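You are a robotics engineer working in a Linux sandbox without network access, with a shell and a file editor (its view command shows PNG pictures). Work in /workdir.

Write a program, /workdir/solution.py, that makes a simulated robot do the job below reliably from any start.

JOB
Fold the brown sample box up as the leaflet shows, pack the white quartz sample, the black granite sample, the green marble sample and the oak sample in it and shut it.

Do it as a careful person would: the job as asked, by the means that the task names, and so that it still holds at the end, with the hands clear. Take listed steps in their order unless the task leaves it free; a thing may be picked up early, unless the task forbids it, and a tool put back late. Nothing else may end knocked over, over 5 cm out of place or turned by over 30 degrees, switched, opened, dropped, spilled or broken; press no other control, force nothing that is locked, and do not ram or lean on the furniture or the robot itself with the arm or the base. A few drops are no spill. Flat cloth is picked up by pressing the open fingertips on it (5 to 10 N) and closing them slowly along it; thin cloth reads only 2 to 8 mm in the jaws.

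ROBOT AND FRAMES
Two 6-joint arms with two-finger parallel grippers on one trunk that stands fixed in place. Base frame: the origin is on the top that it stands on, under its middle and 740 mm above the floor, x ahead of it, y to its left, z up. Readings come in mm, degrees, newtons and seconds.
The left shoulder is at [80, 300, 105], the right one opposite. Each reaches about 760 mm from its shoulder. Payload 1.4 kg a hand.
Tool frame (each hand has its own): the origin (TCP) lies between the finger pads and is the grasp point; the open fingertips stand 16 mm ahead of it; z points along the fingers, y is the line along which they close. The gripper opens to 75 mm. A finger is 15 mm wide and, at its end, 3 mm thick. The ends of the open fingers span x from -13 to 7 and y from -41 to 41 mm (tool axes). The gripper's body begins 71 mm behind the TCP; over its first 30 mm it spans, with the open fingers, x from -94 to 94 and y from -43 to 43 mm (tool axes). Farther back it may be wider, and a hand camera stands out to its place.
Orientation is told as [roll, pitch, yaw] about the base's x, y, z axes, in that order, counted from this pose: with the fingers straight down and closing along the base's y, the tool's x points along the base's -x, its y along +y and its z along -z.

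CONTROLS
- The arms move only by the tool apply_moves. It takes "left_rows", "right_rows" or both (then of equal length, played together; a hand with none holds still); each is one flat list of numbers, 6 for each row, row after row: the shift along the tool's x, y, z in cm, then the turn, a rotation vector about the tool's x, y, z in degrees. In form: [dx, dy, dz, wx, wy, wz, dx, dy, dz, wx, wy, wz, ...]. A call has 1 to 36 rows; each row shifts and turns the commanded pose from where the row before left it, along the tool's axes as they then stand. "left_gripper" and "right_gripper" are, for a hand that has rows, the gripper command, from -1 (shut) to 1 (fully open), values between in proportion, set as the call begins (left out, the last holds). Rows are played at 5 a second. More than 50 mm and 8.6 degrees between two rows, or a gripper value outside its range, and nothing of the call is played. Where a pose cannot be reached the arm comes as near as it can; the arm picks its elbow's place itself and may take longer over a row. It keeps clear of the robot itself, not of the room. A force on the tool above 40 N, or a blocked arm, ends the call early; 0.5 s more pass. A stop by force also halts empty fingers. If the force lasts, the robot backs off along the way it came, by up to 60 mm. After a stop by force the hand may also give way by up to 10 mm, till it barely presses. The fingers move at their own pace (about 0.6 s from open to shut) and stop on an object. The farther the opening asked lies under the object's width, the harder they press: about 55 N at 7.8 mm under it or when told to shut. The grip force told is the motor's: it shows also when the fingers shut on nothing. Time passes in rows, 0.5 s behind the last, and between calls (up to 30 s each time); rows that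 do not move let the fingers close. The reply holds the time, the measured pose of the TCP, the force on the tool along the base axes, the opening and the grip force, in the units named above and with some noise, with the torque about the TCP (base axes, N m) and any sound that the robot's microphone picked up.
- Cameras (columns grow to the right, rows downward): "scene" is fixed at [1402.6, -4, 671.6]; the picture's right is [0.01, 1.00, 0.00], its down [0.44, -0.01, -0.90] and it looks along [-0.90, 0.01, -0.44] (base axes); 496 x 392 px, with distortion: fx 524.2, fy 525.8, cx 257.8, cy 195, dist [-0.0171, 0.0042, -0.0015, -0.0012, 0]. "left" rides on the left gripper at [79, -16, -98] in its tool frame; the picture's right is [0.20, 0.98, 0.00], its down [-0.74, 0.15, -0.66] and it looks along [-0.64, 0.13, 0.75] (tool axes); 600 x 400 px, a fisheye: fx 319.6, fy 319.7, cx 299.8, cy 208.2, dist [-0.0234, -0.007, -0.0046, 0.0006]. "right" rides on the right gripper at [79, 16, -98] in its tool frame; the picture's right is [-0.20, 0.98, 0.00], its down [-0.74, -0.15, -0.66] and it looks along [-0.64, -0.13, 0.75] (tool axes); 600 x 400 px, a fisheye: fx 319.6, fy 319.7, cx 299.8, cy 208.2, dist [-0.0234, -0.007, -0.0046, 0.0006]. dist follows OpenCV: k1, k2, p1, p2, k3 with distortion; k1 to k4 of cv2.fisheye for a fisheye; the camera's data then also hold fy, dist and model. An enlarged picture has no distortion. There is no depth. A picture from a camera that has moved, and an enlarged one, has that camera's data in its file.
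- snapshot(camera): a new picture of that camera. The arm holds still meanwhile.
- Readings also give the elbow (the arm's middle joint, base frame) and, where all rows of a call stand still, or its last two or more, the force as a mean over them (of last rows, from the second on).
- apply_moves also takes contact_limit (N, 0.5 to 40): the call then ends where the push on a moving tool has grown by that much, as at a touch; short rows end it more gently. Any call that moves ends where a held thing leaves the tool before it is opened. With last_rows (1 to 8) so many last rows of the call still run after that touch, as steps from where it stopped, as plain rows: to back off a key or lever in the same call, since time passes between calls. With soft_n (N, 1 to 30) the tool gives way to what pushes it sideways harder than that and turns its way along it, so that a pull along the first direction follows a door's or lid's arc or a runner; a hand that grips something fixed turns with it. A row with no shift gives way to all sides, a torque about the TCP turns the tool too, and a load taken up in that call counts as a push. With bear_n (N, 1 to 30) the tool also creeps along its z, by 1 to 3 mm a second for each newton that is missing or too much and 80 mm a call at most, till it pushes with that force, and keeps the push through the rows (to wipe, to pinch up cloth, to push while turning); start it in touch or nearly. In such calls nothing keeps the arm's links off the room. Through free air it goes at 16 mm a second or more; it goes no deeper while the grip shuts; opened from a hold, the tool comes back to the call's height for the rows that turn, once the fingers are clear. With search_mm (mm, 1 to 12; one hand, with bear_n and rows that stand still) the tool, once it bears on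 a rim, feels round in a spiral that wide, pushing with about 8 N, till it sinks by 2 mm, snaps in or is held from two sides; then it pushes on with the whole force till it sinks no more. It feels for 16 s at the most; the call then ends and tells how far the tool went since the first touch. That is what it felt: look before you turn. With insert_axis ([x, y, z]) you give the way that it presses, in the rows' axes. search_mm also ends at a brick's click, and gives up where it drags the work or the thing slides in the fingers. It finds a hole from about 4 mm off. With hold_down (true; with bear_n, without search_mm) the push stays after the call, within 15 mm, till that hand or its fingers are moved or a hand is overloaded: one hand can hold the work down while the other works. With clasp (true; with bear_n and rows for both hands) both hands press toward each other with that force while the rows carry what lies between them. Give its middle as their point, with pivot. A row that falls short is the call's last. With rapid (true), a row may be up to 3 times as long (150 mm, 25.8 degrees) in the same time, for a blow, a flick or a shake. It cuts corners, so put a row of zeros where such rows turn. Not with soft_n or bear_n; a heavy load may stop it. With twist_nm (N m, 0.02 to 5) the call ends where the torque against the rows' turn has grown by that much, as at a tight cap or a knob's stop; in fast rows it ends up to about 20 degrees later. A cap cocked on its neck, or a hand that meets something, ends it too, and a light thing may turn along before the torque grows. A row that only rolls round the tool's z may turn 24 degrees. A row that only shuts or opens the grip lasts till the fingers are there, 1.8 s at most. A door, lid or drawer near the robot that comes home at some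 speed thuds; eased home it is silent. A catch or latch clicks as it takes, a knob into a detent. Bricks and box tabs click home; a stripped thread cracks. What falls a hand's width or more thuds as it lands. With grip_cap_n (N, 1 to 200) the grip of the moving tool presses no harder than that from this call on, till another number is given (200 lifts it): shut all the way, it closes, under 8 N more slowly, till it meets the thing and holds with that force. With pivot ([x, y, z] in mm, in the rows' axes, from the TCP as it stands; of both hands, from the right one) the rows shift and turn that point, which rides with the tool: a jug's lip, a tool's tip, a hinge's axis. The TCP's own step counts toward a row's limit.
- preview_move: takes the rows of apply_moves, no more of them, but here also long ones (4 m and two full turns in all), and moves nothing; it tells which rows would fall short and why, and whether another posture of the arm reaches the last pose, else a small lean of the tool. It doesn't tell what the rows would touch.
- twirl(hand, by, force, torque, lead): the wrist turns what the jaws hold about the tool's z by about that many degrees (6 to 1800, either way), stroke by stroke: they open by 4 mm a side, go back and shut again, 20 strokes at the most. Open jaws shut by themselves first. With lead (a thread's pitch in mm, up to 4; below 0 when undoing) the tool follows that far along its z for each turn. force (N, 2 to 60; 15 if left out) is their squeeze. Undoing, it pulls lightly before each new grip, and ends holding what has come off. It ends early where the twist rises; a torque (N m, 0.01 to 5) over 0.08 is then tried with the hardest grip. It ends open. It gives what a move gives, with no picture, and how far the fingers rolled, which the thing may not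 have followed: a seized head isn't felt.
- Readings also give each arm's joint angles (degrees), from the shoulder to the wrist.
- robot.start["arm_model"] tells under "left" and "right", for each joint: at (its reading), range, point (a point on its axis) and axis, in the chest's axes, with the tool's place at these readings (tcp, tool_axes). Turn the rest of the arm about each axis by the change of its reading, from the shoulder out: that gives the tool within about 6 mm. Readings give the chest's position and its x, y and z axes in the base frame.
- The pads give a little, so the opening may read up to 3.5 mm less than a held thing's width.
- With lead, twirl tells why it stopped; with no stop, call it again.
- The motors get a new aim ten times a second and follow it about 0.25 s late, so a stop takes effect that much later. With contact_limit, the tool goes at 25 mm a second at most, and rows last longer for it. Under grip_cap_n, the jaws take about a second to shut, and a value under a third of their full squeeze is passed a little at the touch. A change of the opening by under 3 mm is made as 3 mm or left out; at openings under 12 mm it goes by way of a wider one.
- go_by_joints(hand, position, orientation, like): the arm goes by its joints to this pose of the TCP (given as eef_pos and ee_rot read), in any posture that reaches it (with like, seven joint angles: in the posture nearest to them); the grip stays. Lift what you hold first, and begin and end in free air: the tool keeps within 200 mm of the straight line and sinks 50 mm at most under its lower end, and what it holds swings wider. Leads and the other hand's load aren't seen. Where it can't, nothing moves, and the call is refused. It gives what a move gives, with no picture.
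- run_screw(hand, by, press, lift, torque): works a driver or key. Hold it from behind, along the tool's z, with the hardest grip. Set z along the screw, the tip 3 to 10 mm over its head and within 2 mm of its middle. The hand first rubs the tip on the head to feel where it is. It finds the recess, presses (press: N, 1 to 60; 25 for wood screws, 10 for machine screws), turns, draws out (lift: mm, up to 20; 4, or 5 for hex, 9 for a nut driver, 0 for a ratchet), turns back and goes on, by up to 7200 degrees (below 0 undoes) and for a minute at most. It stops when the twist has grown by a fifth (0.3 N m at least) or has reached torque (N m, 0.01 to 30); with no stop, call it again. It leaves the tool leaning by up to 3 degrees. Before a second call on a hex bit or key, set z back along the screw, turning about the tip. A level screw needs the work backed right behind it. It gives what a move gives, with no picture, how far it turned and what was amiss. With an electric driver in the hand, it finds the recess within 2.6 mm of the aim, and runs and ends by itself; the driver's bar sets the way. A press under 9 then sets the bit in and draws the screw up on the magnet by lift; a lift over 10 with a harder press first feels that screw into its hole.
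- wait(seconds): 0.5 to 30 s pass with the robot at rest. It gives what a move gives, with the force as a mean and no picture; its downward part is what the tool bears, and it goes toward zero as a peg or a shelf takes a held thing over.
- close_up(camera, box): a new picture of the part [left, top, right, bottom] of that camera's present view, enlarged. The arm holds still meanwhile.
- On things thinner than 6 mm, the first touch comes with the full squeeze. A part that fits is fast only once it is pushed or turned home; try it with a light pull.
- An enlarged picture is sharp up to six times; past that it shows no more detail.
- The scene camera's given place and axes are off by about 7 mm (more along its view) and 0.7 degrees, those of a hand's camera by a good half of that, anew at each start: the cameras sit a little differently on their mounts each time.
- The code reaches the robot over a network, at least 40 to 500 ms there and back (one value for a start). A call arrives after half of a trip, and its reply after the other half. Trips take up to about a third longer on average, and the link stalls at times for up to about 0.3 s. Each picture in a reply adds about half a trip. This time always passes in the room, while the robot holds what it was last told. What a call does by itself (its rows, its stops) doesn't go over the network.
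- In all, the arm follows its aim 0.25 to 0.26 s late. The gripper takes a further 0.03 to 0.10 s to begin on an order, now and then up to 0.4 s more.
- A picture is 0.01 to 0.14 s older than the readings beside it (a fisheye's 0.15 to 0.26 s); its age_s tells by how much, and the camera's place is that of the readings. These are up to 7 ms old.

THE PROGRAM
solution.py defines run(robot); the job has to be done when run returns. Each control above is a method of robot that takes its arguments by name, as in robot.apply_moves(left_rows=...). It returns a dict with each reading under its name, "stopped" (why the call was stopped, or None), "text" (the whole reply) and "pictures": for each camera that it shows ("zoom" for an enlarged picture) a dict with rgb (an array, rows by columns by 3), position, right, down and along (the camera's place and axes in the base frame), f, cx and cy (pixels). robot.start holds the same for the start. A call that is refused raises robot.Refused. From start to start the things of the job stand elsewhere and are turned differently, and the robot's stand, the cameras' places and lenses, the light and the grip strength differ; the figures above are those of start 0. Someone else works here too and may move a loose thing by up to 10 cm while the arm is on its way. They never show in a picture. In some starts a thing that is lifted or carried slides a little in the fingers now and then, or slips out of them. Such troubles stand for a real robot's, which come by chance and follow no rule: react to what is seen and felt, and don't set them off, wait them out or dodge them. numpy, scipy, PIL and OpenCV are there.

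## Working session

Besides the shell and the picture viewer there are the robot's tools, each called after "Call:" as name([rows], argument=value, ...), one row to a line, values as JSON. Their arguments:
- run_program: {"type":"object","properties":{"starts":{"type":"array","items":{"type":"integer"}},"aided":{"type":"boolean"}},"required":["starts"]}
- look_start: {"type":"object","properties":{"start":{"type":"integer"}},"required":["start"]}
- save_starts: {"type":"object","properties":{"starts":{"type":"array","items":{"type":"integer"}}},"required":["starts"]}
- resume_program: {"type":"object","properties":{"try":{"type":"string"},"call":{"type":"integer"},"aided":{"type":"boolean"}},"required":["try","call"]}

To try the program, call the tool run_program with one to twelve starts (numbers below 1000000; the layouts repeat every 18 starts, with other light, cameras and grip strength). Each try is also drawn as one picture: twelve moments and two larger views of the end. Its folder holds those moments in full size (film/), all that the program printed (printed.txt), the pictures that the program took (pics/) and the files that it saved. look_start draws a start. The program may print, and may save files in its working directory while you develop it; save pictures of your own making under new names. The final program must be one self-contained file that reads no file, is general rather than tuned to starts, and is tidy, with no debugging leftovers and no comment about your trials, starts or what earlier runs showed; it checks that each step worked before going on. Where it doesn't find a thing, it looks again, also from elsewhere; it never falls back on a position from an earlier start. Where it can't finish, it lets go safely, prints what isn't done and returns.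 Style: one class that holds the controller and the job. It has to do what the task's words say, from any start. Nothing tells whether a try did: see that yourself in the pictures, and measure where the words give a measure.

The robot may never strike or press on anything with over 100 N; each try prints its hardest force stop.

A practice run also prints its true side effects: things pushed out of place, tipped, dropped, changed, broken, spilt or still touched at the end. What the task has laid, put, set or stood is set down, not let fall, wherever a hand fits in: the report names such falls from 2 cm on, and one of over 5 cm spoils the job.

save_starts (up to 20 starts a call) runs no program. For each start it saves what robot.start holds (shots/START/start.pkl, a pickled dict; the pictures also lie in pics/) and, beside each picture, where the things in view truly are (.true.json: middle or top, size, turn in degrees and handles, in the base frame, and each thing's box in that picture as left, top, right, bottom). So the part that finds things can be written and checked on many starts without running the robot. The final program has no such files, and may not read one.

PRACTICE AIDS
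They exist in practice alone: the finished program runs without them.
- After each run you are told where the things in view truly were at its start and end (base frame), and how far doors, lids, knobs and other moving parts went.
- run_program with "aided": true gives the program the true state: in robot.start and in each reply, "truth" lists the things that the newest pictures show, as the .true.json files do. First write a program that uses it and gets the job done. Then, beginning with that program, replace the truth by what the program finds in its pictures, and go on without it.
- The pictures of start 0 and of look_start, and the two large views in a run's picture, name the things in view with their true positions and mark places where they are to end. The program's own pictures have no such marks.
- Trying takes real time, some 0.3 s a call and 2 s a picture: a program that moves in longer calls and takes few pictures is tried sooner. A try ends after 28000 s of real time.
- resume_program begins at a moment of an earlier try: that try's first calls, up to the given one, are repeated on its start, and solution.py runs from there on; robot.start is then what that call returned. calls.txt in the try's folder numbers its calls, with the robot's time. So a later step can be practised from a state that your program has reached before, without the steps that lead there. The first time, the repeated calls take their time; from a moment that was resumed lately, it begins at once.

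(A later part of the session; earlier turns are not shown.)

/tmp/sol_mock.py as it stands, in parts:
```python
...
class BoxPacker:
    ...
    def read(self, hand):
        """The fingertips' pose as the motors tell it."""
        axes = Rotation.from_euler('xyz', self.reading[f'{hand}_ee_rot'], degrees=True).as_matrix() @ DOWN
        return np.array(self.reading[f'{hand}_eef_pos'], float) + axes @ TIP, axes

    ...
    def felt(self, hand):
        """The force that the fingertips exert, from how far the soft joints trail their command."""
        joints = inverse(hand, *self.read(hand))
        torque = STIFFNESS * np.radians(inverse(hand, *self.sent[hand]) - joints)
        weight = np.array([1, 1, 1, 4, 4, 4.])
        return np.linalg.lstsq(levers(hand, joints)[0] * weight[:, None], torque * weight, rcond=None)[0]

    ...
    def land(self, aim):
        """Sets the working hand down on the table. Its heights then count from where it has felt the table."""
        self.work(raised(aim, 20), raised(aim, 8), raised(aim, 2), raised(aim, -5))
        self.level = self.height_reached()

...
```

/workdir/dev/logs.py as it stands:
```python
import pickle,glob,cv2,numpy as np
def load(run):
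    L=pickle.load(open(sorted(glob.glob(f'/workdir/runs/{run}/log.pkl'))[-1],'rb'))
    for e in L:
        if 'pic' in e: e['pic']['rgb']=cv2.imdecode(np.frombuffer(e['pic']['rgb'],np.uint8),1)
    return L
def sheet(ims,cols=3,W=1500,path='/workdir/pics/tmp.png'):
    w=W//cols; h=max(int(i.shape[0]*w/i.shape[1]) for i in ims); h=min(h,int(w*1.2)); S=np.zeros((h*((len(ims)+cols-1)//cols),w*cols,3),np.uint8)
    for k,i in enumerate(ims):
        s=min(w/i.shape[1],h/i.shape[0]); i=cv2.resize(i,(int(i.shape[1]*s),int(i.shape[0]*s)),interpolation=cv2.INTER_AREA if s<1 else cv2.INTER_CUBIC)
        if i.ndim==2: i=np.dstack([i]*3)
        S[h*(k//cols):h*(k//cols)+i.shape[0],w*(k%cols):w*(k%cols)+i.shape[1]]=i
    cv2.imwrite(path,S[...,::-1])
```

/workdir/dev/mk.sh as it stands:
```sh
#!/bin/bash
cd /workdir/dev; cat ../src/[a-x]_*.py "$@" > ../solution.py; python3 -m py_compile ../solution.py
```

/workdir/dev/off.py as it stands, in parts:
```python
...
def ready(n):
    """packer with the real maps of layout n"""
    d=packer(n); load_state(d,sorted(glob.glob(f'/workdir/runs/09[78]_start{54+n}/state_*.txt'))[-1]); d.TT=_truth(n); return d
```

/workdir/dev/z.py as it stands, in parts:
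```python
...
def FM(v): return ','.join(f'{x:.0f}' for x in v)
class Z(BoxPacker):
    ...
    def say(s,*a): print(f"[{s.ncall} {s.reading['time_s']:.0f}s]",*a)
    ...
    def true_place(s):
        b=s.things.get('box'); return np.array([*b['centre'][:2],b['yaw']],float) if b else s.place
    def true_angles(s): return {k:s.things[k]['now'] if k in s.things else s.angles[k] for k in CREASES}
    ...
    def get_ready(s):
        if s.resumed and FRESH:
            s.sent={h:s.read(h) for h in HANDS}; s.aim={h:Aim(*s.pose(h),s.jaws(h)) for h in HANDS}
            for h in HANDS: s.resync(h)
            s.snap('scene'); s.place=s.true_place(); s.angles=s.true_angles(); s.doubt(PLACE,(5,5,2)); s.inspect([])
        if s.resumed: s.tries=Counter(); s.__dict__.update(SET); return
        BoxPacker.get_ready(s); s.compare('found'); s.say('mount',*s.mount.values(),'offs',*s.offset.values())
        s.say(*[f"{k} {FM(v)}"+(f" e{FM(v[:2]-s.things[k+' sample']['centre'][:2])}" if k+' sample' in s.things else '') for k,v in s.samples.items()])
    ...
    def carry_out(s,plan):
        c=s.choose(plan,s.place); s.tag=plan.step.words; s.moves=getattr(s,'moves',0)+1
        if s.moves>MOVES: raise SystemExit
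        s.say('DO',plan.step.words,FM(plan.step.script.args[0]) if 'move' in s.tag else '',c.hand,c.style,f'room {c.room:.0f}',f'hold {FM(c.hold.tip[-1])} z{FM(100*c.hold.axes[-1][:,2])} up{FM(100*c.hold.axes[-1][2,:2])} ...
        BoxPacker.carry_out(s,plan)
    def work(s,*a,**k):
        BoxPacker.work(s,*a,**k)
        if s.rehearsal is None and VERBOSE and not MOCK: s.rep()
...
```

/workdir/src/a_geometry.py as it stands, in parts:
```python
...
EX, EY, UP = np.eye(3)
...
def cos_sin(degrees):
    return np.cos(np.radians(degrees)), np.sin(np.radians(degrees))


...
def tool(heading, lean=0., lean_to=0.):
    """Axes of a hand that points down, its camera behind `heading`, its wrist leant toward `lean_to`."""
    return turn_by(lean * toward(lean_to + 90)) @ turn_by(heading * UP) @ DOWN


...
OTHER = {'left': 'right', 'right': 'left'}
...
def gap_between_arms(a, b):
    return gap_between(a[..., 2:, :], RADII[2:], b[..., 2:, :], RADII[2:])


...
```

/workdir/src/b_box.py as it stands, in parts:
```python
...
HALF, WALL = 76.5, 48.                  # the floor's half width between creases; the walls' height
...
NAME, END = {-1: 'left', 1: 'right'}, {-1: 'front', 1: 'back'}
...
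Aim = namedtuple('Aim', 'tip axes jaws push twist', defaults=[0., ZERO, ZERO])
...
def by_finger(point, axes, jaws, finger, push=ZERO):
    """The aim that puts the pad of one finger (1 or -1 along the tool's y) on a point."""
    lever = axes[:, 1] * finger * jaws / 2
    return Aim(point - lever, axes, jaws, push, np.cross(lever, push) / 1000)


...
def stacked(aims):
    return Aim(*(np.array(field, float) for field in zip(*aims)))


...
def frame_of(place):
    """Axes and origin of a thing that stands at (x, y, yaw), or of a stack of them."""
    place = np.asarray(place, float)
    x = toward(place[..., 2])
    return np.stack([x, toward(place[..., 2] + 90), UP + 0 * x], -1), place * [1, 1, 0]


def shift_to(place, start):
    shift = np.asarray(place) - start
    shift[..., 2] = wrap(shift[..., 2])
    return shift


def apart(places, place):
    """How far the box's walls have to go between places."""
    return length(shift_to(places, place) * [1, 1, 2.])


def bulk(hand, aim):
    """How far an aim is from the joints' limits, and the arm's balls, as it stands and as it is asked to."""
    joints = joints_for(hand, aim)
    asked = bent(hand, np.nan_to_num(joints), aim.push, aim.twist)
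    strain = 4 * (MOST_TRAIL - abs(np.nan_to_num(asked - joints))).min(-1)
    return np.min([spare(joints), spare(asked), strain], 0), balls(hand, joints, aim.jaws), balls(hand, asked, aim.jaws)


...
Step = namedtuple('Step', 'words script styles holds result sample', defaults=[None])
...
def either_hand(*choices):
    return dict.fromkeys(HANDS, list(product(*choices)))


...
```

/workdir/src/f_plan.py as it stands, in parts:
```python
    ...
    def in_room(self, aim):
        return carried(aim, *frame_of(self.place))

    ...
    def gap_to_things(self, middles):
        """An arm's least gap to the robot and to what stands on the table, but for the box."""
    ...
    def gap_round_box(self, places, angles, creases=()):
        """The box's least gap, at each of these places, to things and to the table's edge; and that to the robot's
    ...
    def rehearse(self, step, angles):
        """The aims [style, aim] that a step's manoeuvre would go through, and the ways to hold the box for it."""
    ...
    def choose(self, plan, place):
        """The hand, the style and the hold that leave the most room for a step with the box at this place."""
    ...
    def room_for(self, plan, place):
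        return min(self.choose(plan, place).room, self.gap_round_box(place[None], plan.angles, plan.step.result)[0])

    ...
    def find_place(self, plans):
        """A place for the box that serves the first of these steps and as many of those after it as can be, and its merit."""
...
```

View /workdir/pics/tmp.png

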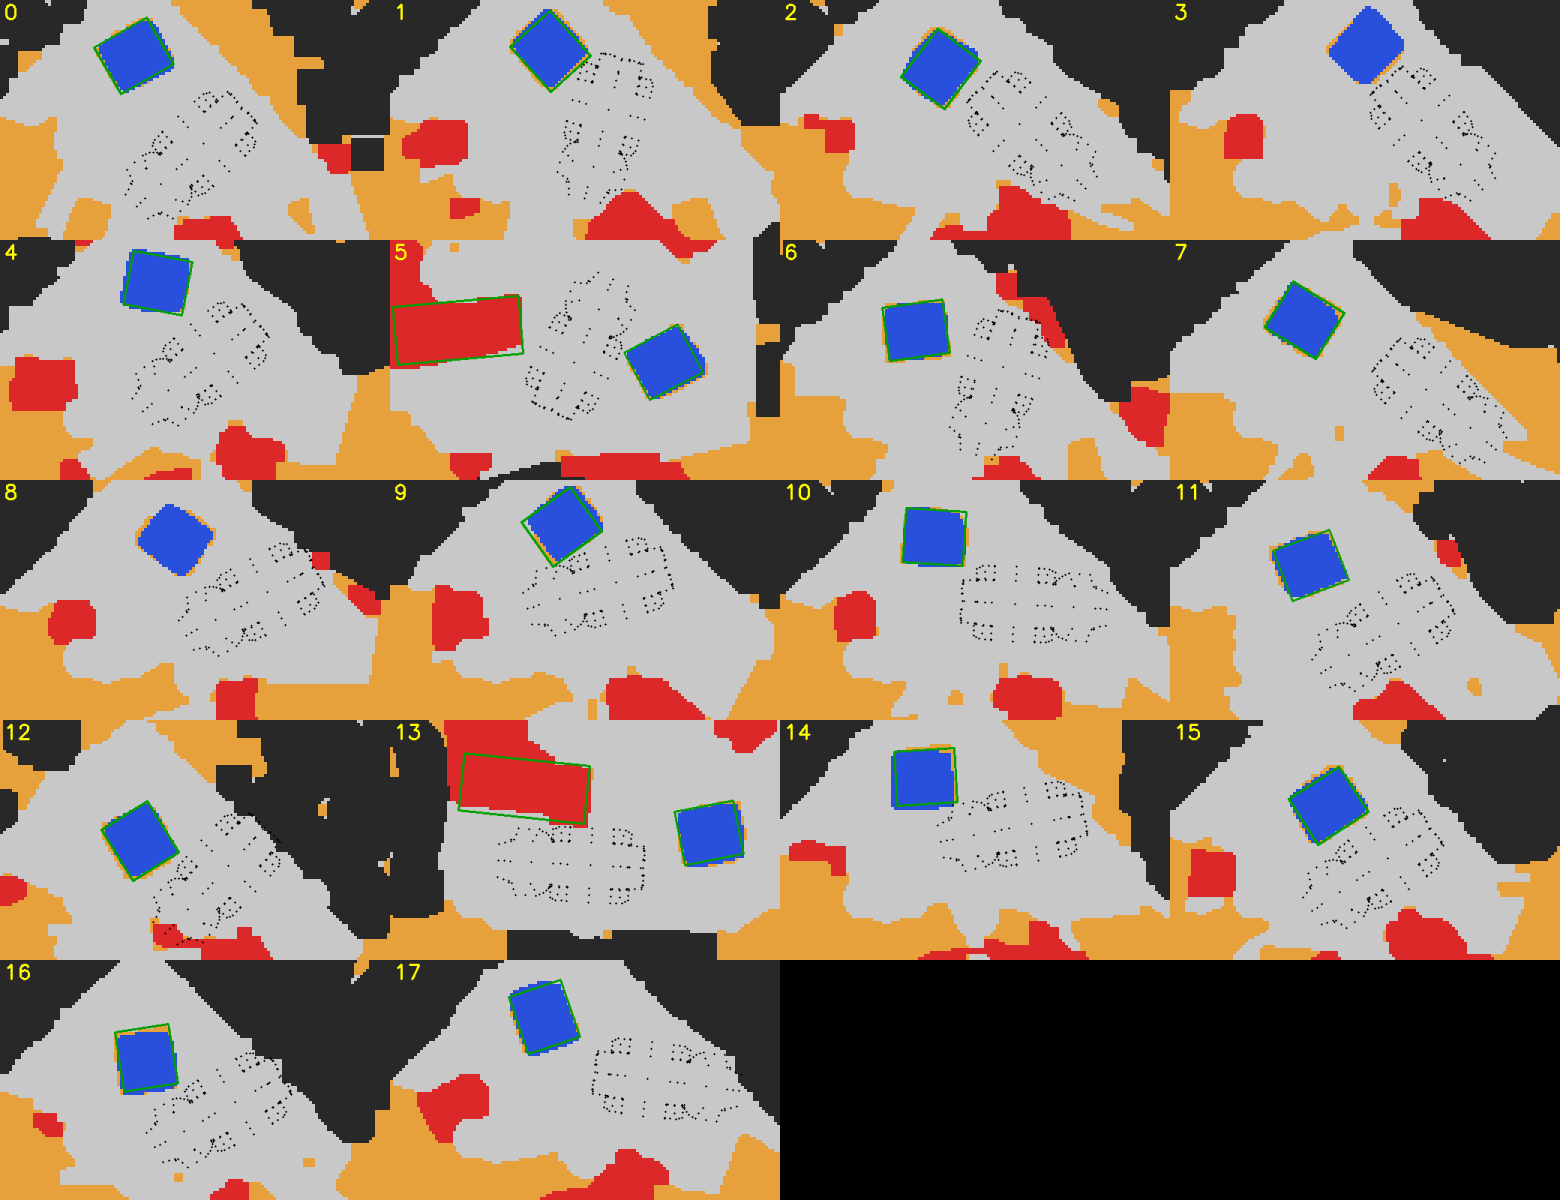

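```bash
cd /workdir; cat > /tmp/t3.py <<'EOF'
exec(open('/workdir/dev/off.py').read())
def opt1(s,sign,rel,y,N=11.5):
    az=90-90*sign; out=sign*EX; off=8 if rel==0 else 3
    def at(far,high,lean,push=(0,0)): return Aim(sign*HALF*EX+y*EY+(far+off)*out+high*UP,tool(az+rel,lean,az),0.,push[0]*out+push[1]*UP)
    s.work(at(57,65,0),at(57,0,0),at(46,0,0,(-N,-6)))
    for a in (12,24):
        c,sn=cos_sin(a); L=a*.28; s.work(at(46*c,48*sn,-a/2,(-N*c-L*sn,L*c-N*sn)))
    s.work(at(57,0,12),at(46,0,12,(-7,0)),at(33,33,5,(-7,0)),at(13,37,0,(-5,0)),at(-29,30,8,(-4.5,-2)),at(30,80,0))
def optK(s,sign,rel,y,N=6.5):
    az=90-90*sign; out=sign*EX; off=8 if rel==0 else 3
    def at(far,high,lean,push=(0,0)): return Aim(-sign*HALF*EX+y*EY+(far+off)*out+high*UP,tool(az+rel,lean,az),0.,push[0]*out+push[1]*UP)
    s.work(at(210,65,0),at(210,0,0),at(200,0,0,(-N,-6)))
    for a in (16,32):
        c,sn=cos_sin(a); L=2; s.work(at(200*c,200*sn,-a/2,(-N*c-L*sn,L*c-N*sn)))
for n in eval(sys.argv[1]):
    d=ready(n); o=[]
    for nm,f,hold in (('1',opt1,lambda sign:partial(presses,[(-25*sign,y) for y in(0,)]+[(0,0)],12)),('7',partial(opt1,N=7),lambda sign:partial(presses,[(-25*sign,0),(0,0)],10)),('K',optK,lambda sign:partial(presses,[(-82*sign,0)],11))):
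        for sign in NAME:
            p=d.rehearse(Step('x',partial(f,d,sign),either_hand((0,90,-90),(0,)),hold(sign),{f'{NAME[sign]} side':(0,0)} if nm!='K' else {f'{k} side':(0,0) for k in NAME.values()}),d.angles)
            r=d.room_for(p,d.place); g=None
            if r<12: g=d.find_place([p])[0]
            o.append(f'{nm}{NAME[sign][0]} {r:3.0f}'+(f'>{d.room_for(p,g):3.0f}/{apart(g,d.place):3.0f}' if g is not None else '        ' if r>=12 else '> none  '))
    print(f'{n:2d}',' | '.join(o),flush=True)
EOF
time (OMP_NUM_THREADS=1 python3 /tmp/t3.py 'range(0,9)' > /tmp/a.txt & OMP_NUM_THREADS=1 python3 /tmp/t3.py 'range(9,18)' > /tmp/b.txt; wait); cat /tmp/a.txt /tmp/b.txt
```

```text
 0 1l -41> none   | 1r   4>  7/113 | 7l -41> 19/ 64 | 7r  15         | Kl -41> 19/ 64 | Kr -41> 19/ 64
 1 1l  -5> none   | 1r  -5> none   | 7l  -5> none   | 7r  -5> none   | Kl  -5> none   | Kr  -5> none  
 2 1l  15         | 1r -11> none   | 7l  15         | 7r   3> 17/ 19 | Kl  10> 17/ 19 | Kr   3> 16/ 42
 3 1l   9> 15/ 17 | 1r -15> none   | 7l   9> 15/ 17 | 7r  -2>  3/ 44 | Kl  -2> 17/ 73 | Kr -10> none  
 4 1l -15>  6/192 | 1r   4> 15/188 | 7l  27         | 7r  17         | Kl  19         | Kr  22        
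 5 1l -15>  5/ 69 | 1r -15> none   | 7l -15> 12/130 | 7r  17         | Kl   9> 17/ 41 | Kr  17        
 6 1l -15> none   | 1r -15> none   | 7l -15> none   | 7r -15> none   | Kl -15> none   | Kr -15> none  
 7 1l -12>  9/135 | 1r -22> none   | 7l -12> 22/135 | 7r -22>  9/115 | Kl -22> 22/117 | Kr -22> 16/101
 8 1l -15> none   | 1r -15> none   | 7l -15> none   | 7r -14>  6/ 77 | Kl -13> 10/ 60 | Kr   5> 25/ 80
 9 1l -14> 12/ 51 | 1r -15> 17/123 | 7l   5> 14/ 13 | 7r -11> 23/102 | Kl   4> 18/ 25 | Kr   5> 23/ 25
10 1l  -9> 20/ 63 | 1r   3>  7/ 20 | 7l  28         | 7r   3> 14/ 20 | Kl   8> 25/ 20 | Kr   8> 14/ 20
11 1l -15> none   | 1r   3>  3/  8 | 7l -15> none   | 7r  15         | Kl -15> 17/ 70 | Kr   6> 26/ 45
12 1l -35> none   | 1r -35>  8/ 63 | 7l -35> none   | 7r -35>  9/ 54 | Kl -35> none   | Kr -35>  9/ 54
13 1l -15> none   | 1r -15> none   | 7l -15> none   | 7r -15> none   | Kl -15> none   | Kr -15> none  
14 1l -15> 13/114 | 1r -15> 13/185 | 7l  -5> 13/114 | 7r  -5> 18/ 89 | Kl  -5> 18/ 96 | Kr  -5> 25/ 28
15 1l -15> none   | 1r   0>  3/ 17 | 7l -15> none   | 7r   0> 16/ 17 | Kl -15>  9/ 55 | Kr -10> 14/ 30
16 1l -15> none   | 1r   3>  3/  9 | 7l -15> none   | 7r  13         | Kl -15> none   | Kr  -8>  9/ 21
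17 1l -15> 15/115 | 1r -15>  7/ 76 | 7l  13         | 7r -15> 11/ 84 | Kl   7> 29/ 22 | Kr -15> 15/ 61
real	0m28.387s
user	0m44.922s
sys	0m3.291s
```

```bash
cd /workdir; cat > /tmp/t4.py <<'EOF'
exec(open('/tmp/t3.py').read().split('for n in eval')[0])
for n in eval(sys.argv[1]):
    d=ready(n); o=[]
    P=np.array([(x,y,d.place[2]) for x in range(140,421,30) for y in range(-270,121,30)],float)
    g=d.gap_round_box(P,d.angles); print(n,FM:=d.place.round(),'gap here',d.gap_round_box(d.place[None],d.angles).round(),'free>7',(g>7).sum(),'>0',(g>0).sum(),'>-8',(g>-8).sum())
    for sign in NAME:
        p=d.rehearse(Step('x',partial(opt1,d,sign,N=7),either_hand((0,90,-90),(-45,0,45)),partial(presses,[(-25*sign,-45),(-25*sign,45),(0,0)],10),{}),d.angles)
        p1=p._replace(holds=None); Q=P[g>-8]
        w=np.array([d.choose(p1,q).room for q in Q]); c=np.array([d.choose(p,q).room if x>3 else -15 for q,x in zip(Q,w)])
        if len(Q): i=c.argmax(); ch=d.choose(p,Q[i]); print('  ',NAME[sign],'here',round(d.choose(p1,d.place).room),round(d.choose(p,d.place).room),'worker best',w.max().round(),(w>12).sum(),'both',c.max().round(),(c>12).sum(),Q[i][:2],'gap',g[g>-8][i].round(),ch.hand,ch.style,flush=True)
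EOF
time (OMP_NUM_THREADS=1 python3 /tmp/t4.py '1,6,8,11' > /tmp/a.txt & OMP_NUM_THREADS=1 python3 /tmp/t4.py '12,13,15,16' > /tmp/b.txt; wait); cat /tmp/a.txt /tmp/b.txt
```

```text
1 [289. -73.  75.] gap here [-5.] free>7 0 >0 0 >-8 10
   left here 40 40 worker best 40.0 10 both 40.0 10 [290. -90.] gap -5.0 right (90, -45)
   right here 22 22 worker best 40.0 9 both 40.0 9 [260. -30.] gap -5.0 left (-90, 45)
6 [232. -90.  73.] gap here [-15.] free>7 0 >0 1 >-8 5
   left here -3 -3 worker best 33.0 5 both 29.0 5 [260. -30.] gap -5.0 right (90, 45)
   right here 25 25 worker best 14.0 1 both 14.0 1 [200. -30.] gap -5.0 left (-90, 45)
8 [ 281. -237.   28.] gap here [5.] free>7 7 >0 13 >-8 24
   left here -12 -12 worker best 26.0 4 both 26.0 4 [ 320. -180.] gap -5.0 right (90, -45)
   right here 20 14 worker best 31.0 15 both 21.0 14 [ 260. -210.] gap 25.0 right (-90, -45)
11 [ 176. -107.   33.] gap here [15.] free>7 21 >0 27 >-8 34
   left here -15 -15 worker best 36.0 5 both 27.0 5 [290. -90.] gap -5.0 right (-90, 45)
   right here 34 29 worker best 40.0 27 both 32.0 27 [200. -90.] gap 45.0 left (-90, 45)
12 [ 168. -106.   47.] gap here [-35.] free>7 1 >0 2 >-8 5
   left here -15 -15 worker best -13.0 0 both -15 0 [ 200. -180.] gap -5.0 None None
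   right here 33 26 worker best 38.0 5 both 38.0 5 [ 230. -150.] gap -5.0 left (0, 45)
13 [171. -13.  -3.] gap here [5.] free>7 10 >0 15 >-8 18
   left here -15 -15 worker best 10.0 0 both 10.0 0 [170.  90.] gap 5.0 left (0, 45)
   right here -15 -15 worker best 40.0 6 both 27.0 6 [170. -90.] gap -5.0 right (0, -45)
15 [194. -71.  35.] gap here [27.] free>7 18 >0 24 >-8 31
   left here -15 -15 worker best 6.0 0 both 6.0 0 [230. -60.] gap -5.0 right (-90, -45)
   right here 6 6 worker best 40.0 20 both 25.0 18 [ 230. -210.] gap 5.0 left (0, 45)
16 [ 181. -129.   29.] gap here [23.] free>7 10 >0 16 >-8 24
   left here -15 -15 worker best -15.0 0 both -15 0 [ 140. -270.] gap -5.0 None None
   right here 36 27 worker best 40.0 24 both 29.0 18 [ 170. -150.] gap 31.0 left (0, 45)
real	0m13.693s
user	0m18.112s
sys	0m2.520s
```

```bash
cd /workdir; cat > dev/e52.py <<'EOF'
VERBOSE=False; STAY=True; MOVES=999
TRIALS=[(kind,l0,l1,D) for D in (4,12) for kind in ('pad','back','edge') for l0,l1 in ((-5,-15),(-5,5),(0,12),(10,10))]
class Z(Z):
    def trial(s,sign,rel,y,N=4.5):
        name=f'{NAME[sign]} side'; az=90-90*sign; out=sign*EX
        def aim(kind,far,high,lean,push=(0,0)):
            p=sign*HALF*EX+y*EY+far*out+high*UP; F=push[0]*out+push[1]*UP
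            if kind=='pad': return by_finger(p,tool(az+rel,lean,az),40,-np.sign(rel),F)
            if kind=='back': return Aim(p+3*out,tool(az+rel,lean,az),0.,F)
            if kind=='edge': return Aim(p+8*out,tool(az,lean,az),0.,F)
        s.work(aim('back',57,65,0))
        if s.rehearsal is not None: return s.work(aim('back',57,0,10),aim('back',46,0,0,(-8,-10)),aim('back',46,10,-15,(-5,2)))
        bias=shift_to(s.place,s.true_place()); B=frame_of(s.place)[0]
        for kind,l0,l1,D in TRIALS:
            s.level=0.; at=partial(aim,kind); A=stacked([s.in_room(at(WALL+9,5,l)) for l in (l0,l1)]); r,st,_=bulk(s.worker,A)
            if r.min()<2 or s.gap_to_things(st).min()<2 or gap_between_arms(st,bulk(OTHER[s.worker],s.holding)[1]).min()<3: continue
            s.work(at(WALL+9,30,l0),still=2); s.place=s.true_place()+bias
            s.land(at(WALL+9,0,l0)); o=[f'set {s.true_angles()[name]:.1f} lvl {s.level:.1f}']
            s.work(at(WALL+9,0,l0,(0,-D)),at(WALL-1,0,l0,(-N/2-D/4,-D)),at(WALL-3,0,l0,(-N-D/4,-D)),at(WALL-3,0,l0,(-N,-2))); best=0
            for a in (4,6,8,10,12,14,16):
                c,sn=cos_sin(a); L=a*.31
                s.work(at((WALL-3)*c+1.5*sn,WALL*sn,l0+(l1-l0)*min(a/8,1),(-N*c-L*sn,L*c-N*sn)),mm=4); t=s.true_angles()[name]
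                if t>best: best=t; F=(s.felt(s.worker)@B*[sign,1,1])
                if t<2.5 and a>4 or t>12.5: break
            s.say('T',kind,l0,l1,D,*o,f'max {best:.1f}','HELD' if t>12.5 else '',FM(F*10) if best else '')
            s.work(at(WALL-4,14,l0,(-2,0)),at(WALL+9,30,l0),mm=9)
        s.work(aim('back',57,65,0))
    def run(s):
        s.get_ready()
        plans=[s.rehearse(Step('trial',partial(s.trial,sign),either_hand((90,-90),(-45,0,45)),partial(presses,[(-25*sign,-30),(-25*sign,30)],11),{}),s.angles) for sign in NAME]
        s.carry_out(max(plans,key=lambda p:s.choose(p,s.place).room))
EOF
dev/mk.sh z.py e52.py
```

```text
(no output)
```

Call:
run_program(starts=[46,55,65], aided=true)

```text
start 46: the program ran to its end; ended at 355 s after 213 calls; force stops 0; side effects: none; picture: runs/099_start46/film.png
truly, at the start (base frame, mm): brown sample box middle [245.0, -124.0, 2.0], turned 178.0 degrees; white quartz sample middle [502.0, 89.0, 14.0], turned 172.0 degrees; brown sample box inside top [245.0, -126.0, 3.0], turned 178.0 degrees; black granite sample middle [429.0, 191.0, 14.0], turned 172.0 degrees; green marble sample middle [422.0, 95.0, 14.0], turned 180.0 degrees; oak sample middle [509.0, 185.0, 14.0], turned 173.0 degrees; brown sample box left lid wing middle [327.0, -327.0, 2.0], turned to 0.0 degrees (shut 90.0, open 0.0); brown sample box left back ear middle [341.0, -228.0, 2.0], turned to 0.0 degrees (shut 90.0, open 0.0); brown sample box lid middle [237.0, -320.0, 2.0], turned to 0.0 degrees (shut 90.0, open 0.0); blue sample tray middle [465.0, 140.0, 6.0], turned 176.0 degrees; brown sample box back wall middle [241.0, -225.0, 2.0], turned to -0.0 degrees (shut 90.0, open 0.0); brown sample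 box left side middle [345.0, -128.0, 2.0], turned to -0.0 degrees (shut 90.0, open 0.0); brown sample box lid flap middle [233.0, -411.0, 2.0], turned to 0.0 degrees (shut 90.0, open 0.0); red t-shirt middle [184.0, 425.0, 34.0], its own corners (two of the hem, then the upper outer ends) [[221.0, 431.0, 1.0], [173.0, 397.0, 1.0], [140.0, 336.0, 1.0], [189.0, 491.0, 1.0]], the middle of its top edge [157.0, 403.0, 60.0], 17% lying open; brown sample box right lid wing middle [146.0, -320.0, 2.0], turned to 0.0 degrees (shut 90.0, open 0.0); brown sample box right back ear middle [140.0, -220.0, 2.0], turned to 0.0 degrees (shut 90.0, open 0.0)
truly, at the end (base frame, mm): brown sample box middle [243.0, -128.0, 2.0], turned 175.0 degrees; white quartz sample middle [502.0, 89.0, 14.0], turned 172.0 degrees; brown sample box inside top [243.0, -129.0, 3.0], turned 175.0 degrees; black granite sample middle [429.0, 191.0, 14.0], turned 172.0 degrees; green marble sample middle [422.0, 95.0, 14.0], turned 180.0 degrees; oak sample middle [509.0, 185.0, 14.0], turned 173.0 degrees; brown sample box left side middle [344.0, -137.0, 2.0], turned to 0.6 degrees (shut 90.0, open 0.0); brown sample box front wall middle [252.0, -27.0, 2.0], turned to 0.1 degrees (shut 90.0, open 0.0); brown sample box right side middle [143.0, -119.0, 2.0], turned to 0.2 degrees (shut 90.0, open 0.0); brown sample box wall top middle [255.0, 0.0, 2.0], turned to -0.0 degrees (shut 90.0, open 0.0); brown sample box left back ear middle [334.0, -237.0, 2.0], turned to 0.0 degrees (shut 90.0, open 0.0); brown sample box right front ear middle [152.0, -17.0, 2.0], turned to 0.0 degrees (shut 90.0, open 0.0); brown sample box left front ear middle [353.0, -35.0, 2.0], turned to 0.0 degrees (shut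 90.0, open 0.0); brown sample box inner wall middle [257.0, 27.0, 2.0], turned to -0.0 degrees (shut 90.0, open 0.0); brown sample box back wall middle [234.0, -228.0, 2.0], turned to -0.0 degrees (shut 90.0, open 0.0); brown sample box right back ear middle [134.0, -218.0, 2.0], turned to 0.0 degrees (shut 90.0, open 0.0)
truly, parts that move: brown sample box left lid wing turns from 90 (shut) to 0 (open) degrees: 0 at the start, 0 to 0 on the way, 0 at the end; brown sample box left back ear turns from 90 (shut) to 0 (open) degrees: 0 at the start, 0 to 0.1 on the way, 0 at the end; brown sample box lid turns from 90 (shut) to 0 (open) degrees: 0 at the start, 0 to 0 on the way, 0 at the end; brown sample box back wall turns from 90 (shut) to 0 (open) degrees: -0 at the start, -0 to 0.1 on the way, -0 at the end; brown sample box left side turns from 90 (shut) to 0 (open) degrees: -0 at the start, -0 to 15.5 on the way, 0.6 at the end; brown sample box lid flap turns from 90 (shut) to 0 (open) degrees: 0 at the start, 0 to 0 on the way, 0 at the end; brown sample box right lid wing turns from 90 (shut) to 0 (open) degrees: 0 at the start, 0 to 0 on the way, 0 at the end; brown sample box right back ear turns from 90 (shut) to 0 (open) degrees: 0 at the start, 0 to 0 on the way, 0 at the end
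END {} trial

start 55: the program ran to its end; ended at 301 s after 171 calls; force stops 0; side effects: none; picture: runs/099_start55/film.png
truly, at the start (base frame, mm): brown sample box middle [280.0, -74.0, 2.0], turned 75.0 degrees; white quartz sample middle [493.0, 182.0, 14.0], turned -52.0 degrees; brown sample box inside top [279.0, -74.0, 3.0], turned 75.0 degrees; black granite sample middle [474.0, 59.0, 14.0], turned -52.0 degrees; green marble sample middle [546.0, 123.0, 14.0], turned -44.0 degrees; oak sample middle [421.0, 118.0, 14.0], turned -51.0 degrees; brown sample box left front ear middle [353.0, -198.0, 2.0], turned to -0.0 degrees (shut 90.0, open 0.0); brown sample box inner wall middle [430.0, -114.0, 2.0], turned to 0.0 degrees (shut 90.0, open 0.0); brown sample box left side middle [254.0, -172.0, 2.0], turned to -0.0 degrees (shut 90.0, open 0.0); brown sample box wall top middle [404.0, -107.0, 2.0], turned to -0.0 degrees (shut 90.0, open 0.0); blue sample tray middle [484.0, 120.0, 6.0], turned -48.0 degrees; brown sample box front wall middle [378.0, -100.0, 2.0], turned to -0.0 degrees (shut 90.0, open 0.0); red t-shirt middle [184.0, 496.0, 34.0], its own corners (two of the hem, then the upper outer ends) [[221.0, 501.0, 1.0], [173.0, 468.0, 1.0], [140.0, 406.0, 1.0], [189.0, 562.0, 1.0]], the middle of its top edge [157.0, 474.0, 60.0], 17% lying open; brown sample box left back ear middle [158.0, -146.0, 2.0], turned to 0.0 degrees (shut 90.0, open 0.0); brown sample box right side middle [306.0, 23.0, 2.0], turned to -0.0 degrees (shut 90.0, open 0.0); brown sample box right front ear middle [405.0, -4.0, 2.0], turned to -0.0 degrees (shut 90.0, open 0.0)
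truly, at the end (base frame, mm): brown sample box middle [287.0, -67.0, 2.0], turned 81.0 degrees; white quartz sample middle [493.0, 182.0, 14.0], turned -52.0 degrees; brown sample box inside top [286.0, -67.0, 3.0], turned 81.0 degrees; black granite sample middle [475.0, 59.0, 14.0], turned -52.0 degrees; green marble sample middle [546.0, 123.0, 14.0], turned -44.0 degrees; oak sample middle [421.0, 118.0, 14.0], turned -51.0 degrees; brown sample box left side middle [271.0, -166.0, 2.0], turned to 1.0 degrees (shut 90.0, open 0.0); brown sample box left front ear middle [372.0, -183.0, 2.0], turned to 0.2 degrees (shut 90.0, open 0.0); brown sample box right side middle [303.0, 32.0, 2.0], turned to 0.1 degrees (shut 90.0, open 0.0); brown sample box back wall middle [188.0, -51.0, 2.0], turned to 0.0 degrees (shut 90.0, open 0.0); brown sample box right back ear middle [204.0, 48.0, 2.0], turned to 0.1 degrees (shut 90.0, open 0.0); brown sample box front wall middle [387.0, -83.0, 2.0], turned to 0.2 degrees (shut 90.0, open 0.0); brown sample box left back ear middle [172.0, -150.0, 2.0], turned to 1.0 degrees (shut 90.0, open 0.0); brown sample box right front ear middle [404.0, 16.0, 2.0], turned to 0.0 degrees (shut 90.0, open 0.0); brown sample box wall top middle [414.0, -88.0, 2.0], turned to -0.0 degrees (shut 90.0, open 0.0); brown sample box lid middle [93.0, -35.0, 2.0], turned to -0.0 degrees (shut 90.0, open 0.0)
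truly, parts that move: brown sample box left front ear turns from 90 (shut) to 0 (open) degrees: -0 at the start, -0 to 0.3 on the way, 0.2 at the end; brown sample box inner wall turns from 90 (shut) to 0 (open) degrees: 0 at the start, 0 to 0 on the way, -0 at the end; brown sample box left side turns from 90 (shut) to 0 (open) degrees: -0 at the start, -0 to 10.1 on the way, 1 at the end; brown sample box wall top turns from 90 (shut) to 0 (open) degrees: -0 at the start, -0 to -0 on the way, -0 at the end; brown sample box front wall turns from 90 (shut) to 0 (open) degrees: -0 at the start, -0 to 0.3 on the way, 0.2 at the end; brown sample box left back ear turns from 90 (shut) to 0 (open) degrees: 0 at the start, 0 to 1.1 on the way, 1 at the end; brown sample box right side turns from 90 (shut) to 0 (open) degrees: -0 at the start, -0 to 0.1 on the way, 0.1 at the end; brown sample box right front ear turns from 90 (shut) to 0 (open) degrees: -0 at the start, -0 to -0 on the way, 0 at the end
END {} trial

start 65: the program ran to its end; ended at 338 s after 205 calls; force stops 0; side effects: none; picture: runs/099_start65/film.png
truly, at the start (base frame, mm): brown sample box middle [172.0, -108.0, 2.0], turned 32.0 degrees; white quartz sample middle [316.0, 215.0, 14.0], turned 17.0 degrees; brown sample box inside top [171.0, -106.0, 3.0], turned 32.0 degrees; black granite sample middle [425.0, 155.0, 14.0], turned 17.0 degrees; green marble sample middle [390.0, 244.0, 14.0], turned 25.0 degrees; oak sample middle [350.0, 126.0, 14.0], turned 18.0 degrees; blue sample tray middle [370.0, 185.0, 6.0], turned 21.0 degrees; brown sample box inner wall middle [255.0, -239.0, 2.0], turned to 0.0 degrees (shut 90.0, open 0.0); brown sample box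 wall top middle [241.0, -216.0, 2.0], turned to -0.0 degrees (shut 90.0, open 0.0); brown sample box right front ear middle [312.0, -140.0, 2.0], turned to -0.0 degrees (shut 90.0, open 0.0); brown sample box front wall middle [226.0, -193.0, 2.0], turned to -0.0 degrees (shut 90.0, open 0.0); brown sample box left front ear middle [142.0, -248.0, 2.0], turned to -0.0 degrees (shut 90.0, open 0.0); brown sample box right side middle [257.0, -54.0, 2.0], turned to -0.0 degrees (shut 90.0, open 0.0); brown sample box right lid wing middle [141.0, 109.0, 2.0], turned to 0.0 degrees (shut 90.0, open 0.0); brown sample box right back ear middle [203.0, 31.0, 2.0], turned to 0.0 degrees (shut 90.0, open 0.0); red t-shirt middle [149.0, 531.0, 34.0], its own corners (two of the hem, then the upper outer ends) [[186.0, 537.0, 1.0], [137.0, 503.0, 1.0], [105.0, 442.0, 1.0], [154.0, 598.0, 1.0]], the middle of its top edge [121.0, 509.0, 60.0], 17% lying open
truly, at the end (base frame, mm): brown sample box middle [173.0, -108.0, 2.0], turned 32.0 degrees; white quartz sample middle [316.0, 215.0, 14.0], turned 17.0 degrees; brown sample box inside top [172.0, -106.0, 3.0], turned 32.0 degrees; black granite sample middle [425.0, 155.0, 14.0], turned 17.0 degrees; green marble sample middle [390.0, 244.0, 14.0], turned 25.0 degrees; oak sample middle [350.0, 126.0, 14.0], turned 18.0 degrees; brown sample box right side middle [258.0, -54.0, 2.0], turned to 1.1 degrees (shut 90.0, open 0.0); brown sample box left side middle [88.0, -162.0, 2.0], turned to 0.1 degrees (shut 90.0, open 0.0); brown sample box back wall middle [119.0, -23.0, 2.0], turned to 0.1 degrees (shut 90.0, open 0.0); brown sample box right back ear middle [204.0, 31.0, 2.0], turned to 0.2 degrees (shut 90.0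, open 0.0); brown sample box right front ear middle [312.0, -141.0, 2.0], turned to 0.1 degrees (shut 90.0, open 0.0); brown sample box left back ear middle [34.0, -77.0, 2.0], turned to 0.1 degrees (shut 90.0, open 0.0); brown sample box front wall middle [227.0, -193.0, 2.0], turned to 0.1 degrees (shut 90.0, open 0.0); brown sample box left front ear middle [142.0, -248.0, 2.0], turned to -0.0 degrees (shut 90.0, open 0.0); brown sample box wall top middle [241.0, -216.0, 2.0], turned to -0.0 degrees (shut 90.0, open 0.0); brown sample box inner wall middle [256.0, -239.0, 2.0], turned to -0.0 degrees (shut 90.0, open 0.0)
truly, parts that move: brown sample box inner wall turns from 90 (shut) to 0 (open) degrees: 0 at the start, 0 to 0 on the way, -0 at the end; brown sample box wall top turns from 90 (shut) to 0 (open) degrees: -0 at the start, -0 to -0 on the way, -0 at the end; brown sample box right front ear turns from 90 (shut) to 0 (open) degrees: -0 at the start, -0 to 0.1 on the way, 0.1 at the end; brown sample box front wall turns from 90 (shut) to 0 (open) degrees: -0 at the start, -0 to 0.1 on the way, 0.1 at the end; brown sample box left front ear turns from 90 (shut) to 0 (open) degrees: -0 at the start, -0 to -0 on the way, -0 at the end; brown sample box right side turns from 90 (shut) to 0 (open) degrees: -0 at the start, -0 to 11.3 on the way, 1.1 at the end; brown sample box right lid wing turns from 90 (shut) to 0 (open) degrees: 0 at the start, 0 to 0 on the way, 0 at the end; brown sample box right back ear turns from 90 (shut) to 0 (open) degrees: 0 at the start, 0 to 0.2 on the way, 0.2 at the end
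END {} trial
```

```bash
cd /workdir; for d in runs/099*; do echo == $d; grep -E ' T |ERR|Error|BLOCK|STOPPED| DO ' $d/log.txt | cut -d']' -f2- | cut -c1-120; done
```

```text
== runs/099_start46
 DO trial  right (90, 0) room 40 hold 25,-30,2 z-31,31,-90 up-0,44
 T pad -5 -15 4 set -0.0 lvl 5.3 max 0.0  
 T pad -5 5 4 set -0.0 lvl 5.1 max 0.0  
 T pad 0 12 4 set -0.0 lvl 3.4 max 0.0  
 T pad 10 10 4 set 0.0 lvl 4.2 max 2.9  -41,6,21
 T back -5 -15 4 set 1.0 lvl 0.9 max 7.0  -46,6,21
 T back -5 5 4 set 0.0 lvl 0.8 max 9.3  -48,4,23
 T back 0 12 4 set 0.0 lvl 0.7 max 5.8  -46,5,14
 T back 10 10 4 set 0.6 lvl 1.2 max 4.9  -45,6,28
 T edge -5 -15 4 set 0.5 lvl 1.2 max 14.7 HELD -58,3,32
 T edge -5 5 4 set 0.0 lvl 0.9 max 4.1  -49,2,10
 T edge 0 12 4 set 0.9 lvl 0.6 max 4.1  -49,1,14
 T edge 10 10 4 set 0.6 lvl 1.3 max 0.4  -10,-4,-1
 T pad -5 -15 12 set -0.0 lvl 5.0 max 0.0  
 T pad -5 5 12 set 0.0 lvl 4.9 max 0.0  
 T pad 0 12 12 set -0.0 lvl 3.5 max 0.0  
 T pad 10 10 12 set 0.0 lvl 4.3 max 3.5  -44,5,22
 T back -5 -15 12 set 1.0 lvl 0.6 max 7.8  -46,3,14
 T back -5 5 12 set 0.8 lvl 0.6 max 11.7  -53,4,35
 T back 0 12 12 set 0.0 lvl 0.6 max 5.1  -45,2,5
 T back 10 10 12 set 0.7 lvl 1.1 max 5.5  -46,1,29
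 T edge -5 -15 12 set 0.6 lvl 1.1 max 15.5 HELD -56,1,27
 T edge -5 5 12 set 1.2 lvl 1.1 max 8.6  -50,-0,10
 T edge 0 12 12 set 1.5 lvl 0.2 max 11.8  -53,-0,22
 T edge 10 10 12 set 0.7 lvl 1.1 max 0.7  -46,-1,14
== runs/099_start55
 DO trial  right (90, -45) room 37 hold 25,30,2 z-44,0,-90 up-31,31
 T pad -5 -15 4 set 0.0 lvl 2.8 max 0.0  
 T pad -5 5 4 set 0.0 lvl 2.9 max 0.0  
 T pad 0 12 4 set 0.0 lvl 1.3 max 0.0  
 T pad 10 10 4 set 0.0 lvl 3.0 max 0.6  -15,-2,-19
 T back -5 -15 4 set 0.6 lvl -1.1 max 7.4  -42,-1,5
 T back -5 5 4 set 0.4 lvl -1.1 max 10.1  -44,-0,23
 T back 0 12 4 set 0.0 lvl -1.4 max 5.0  -45,2,2
 T back 10 10 4 set 0.8 lvl -1.0 max 4.6  -42,1,6
 T edge 0 12 4 set 0.7 lvl -1.2 max 1.3  -36,-1,-2
 T edge 10 10 4 set 1.2 lvl -0.3 max 0.6  -16,-4,-6
 T pad -5 -15 12 set -0.0 lvl 2.9 max 0.0  
 T pad -5 5 12 set -0.0 lvl 3.0 max 0.0  
 T pad 0 12 12 set -0.0 lvl 1.6 max 0.0  
 T pad 10 10 12 set 0.0 lvl 2.8 max 0.7  -12,0,-5
 T back -5 -15 12 set 0.7 lvl -0.2 max 8.6  -40,4,-3
 T back -5 5 12 set 0.0 lvl -0.8 max 7.9  -44,2,7
 T back 0 12 12 set 0.1 lvl -1.2 max 5.7  -45,4,1
 T back 10 10 12 set 0.4 lvl -0.9 max 1.2  -16,-2,-7
 T edge -5 5 12 set 1.1 lvl -0.6 max 7.2  -51,4,11
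 T edge 0 12 12 set 0.2 lvl -1.1 max 1.4  -22,-2,-18
 T edge 10 10 12 set 1.3 lvl -0.5 max 1.0  -21,-3,-0
== runs/099_start65
 DO trial  left (-90, 0) room 22 hold -25,30,2 z15,15,-98 up-15,-15
 T pad -5 -15 4 set -0.0 lvl 6.2 max 0.0  
 T pad -5 5 4 set 0.0 lvl 6.0 max 0.0  
 T pad 0 12 4 set 0.0 lvl 4.1 max 0.0  
 T pad 10 10 4 set 0.0 lvl 4.5 max 4.7  -37,-2,22
 T back -5 -15 4 set 0.8 lvl 1.1 max 6.6  -41,1,13
 T back -5 5 4 set 0.3 lvl 1.2 max 11.3  -47,1,38
 T back 0 12 4 set 0.0 lvl 0.7 max 5.7  -42,-0,13
 T back 10 10 4 set 0.6 lvl 0.9 max 6.8  -40,2,30
 T edge -5 -15 4 set 0.5 lvl 0.2 max 1.8  -44,0,16
 T edge -5 5 4 set 0.7 lvl 0.7 max 4.5  -44,1,11
 T edge 0 12 4 set 0.9 lvl -0.6 max 1.4  -19,-1,1
 T edge 10 10 4 set 1.4 lvl -0.4 max 0.8  -2,1,15
 T pad -5 -15 12 set 0.0 lvl 6.2 max 0.0  
 T pad -5 5 12 set 0.0 lvl 6.0 max 0.1  1,0,10
 T pad 0 12 12 set 0.0 lvl 4.6 max 0.0  
 T pad 10 10 12 set 0.0 lvl 4.4 max 4.0  -39,-1,26
 T back -5 -15 12 set 0.8 lvl 1.2 max 6.8  -43,2,13
 T back -5 5 12 set 0.3 lvl 1.1 max 9.8  -44,-1,22
 T back 0 12 12 set 0.0 lvl 1.0 max 6.0  -40,1,-1
 T back 10 10 12 set 0.6 lvl 0.4 max 2.2  -37,1,20
 T edge -5 -15 12 set 1.2 lvl 0.7 max 11.3  -50,-1,28
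 T edge -5 5 12 set 0.0 lvl 0.4 max 4.8  -44,1,6
 T edge 0 12 12 set 1.0 lvl -0.3 max 1.4  -15,2,2
 T edge 10 10 12 set 1.4 lvl -0.5 max 1.1  -7,5,10
```

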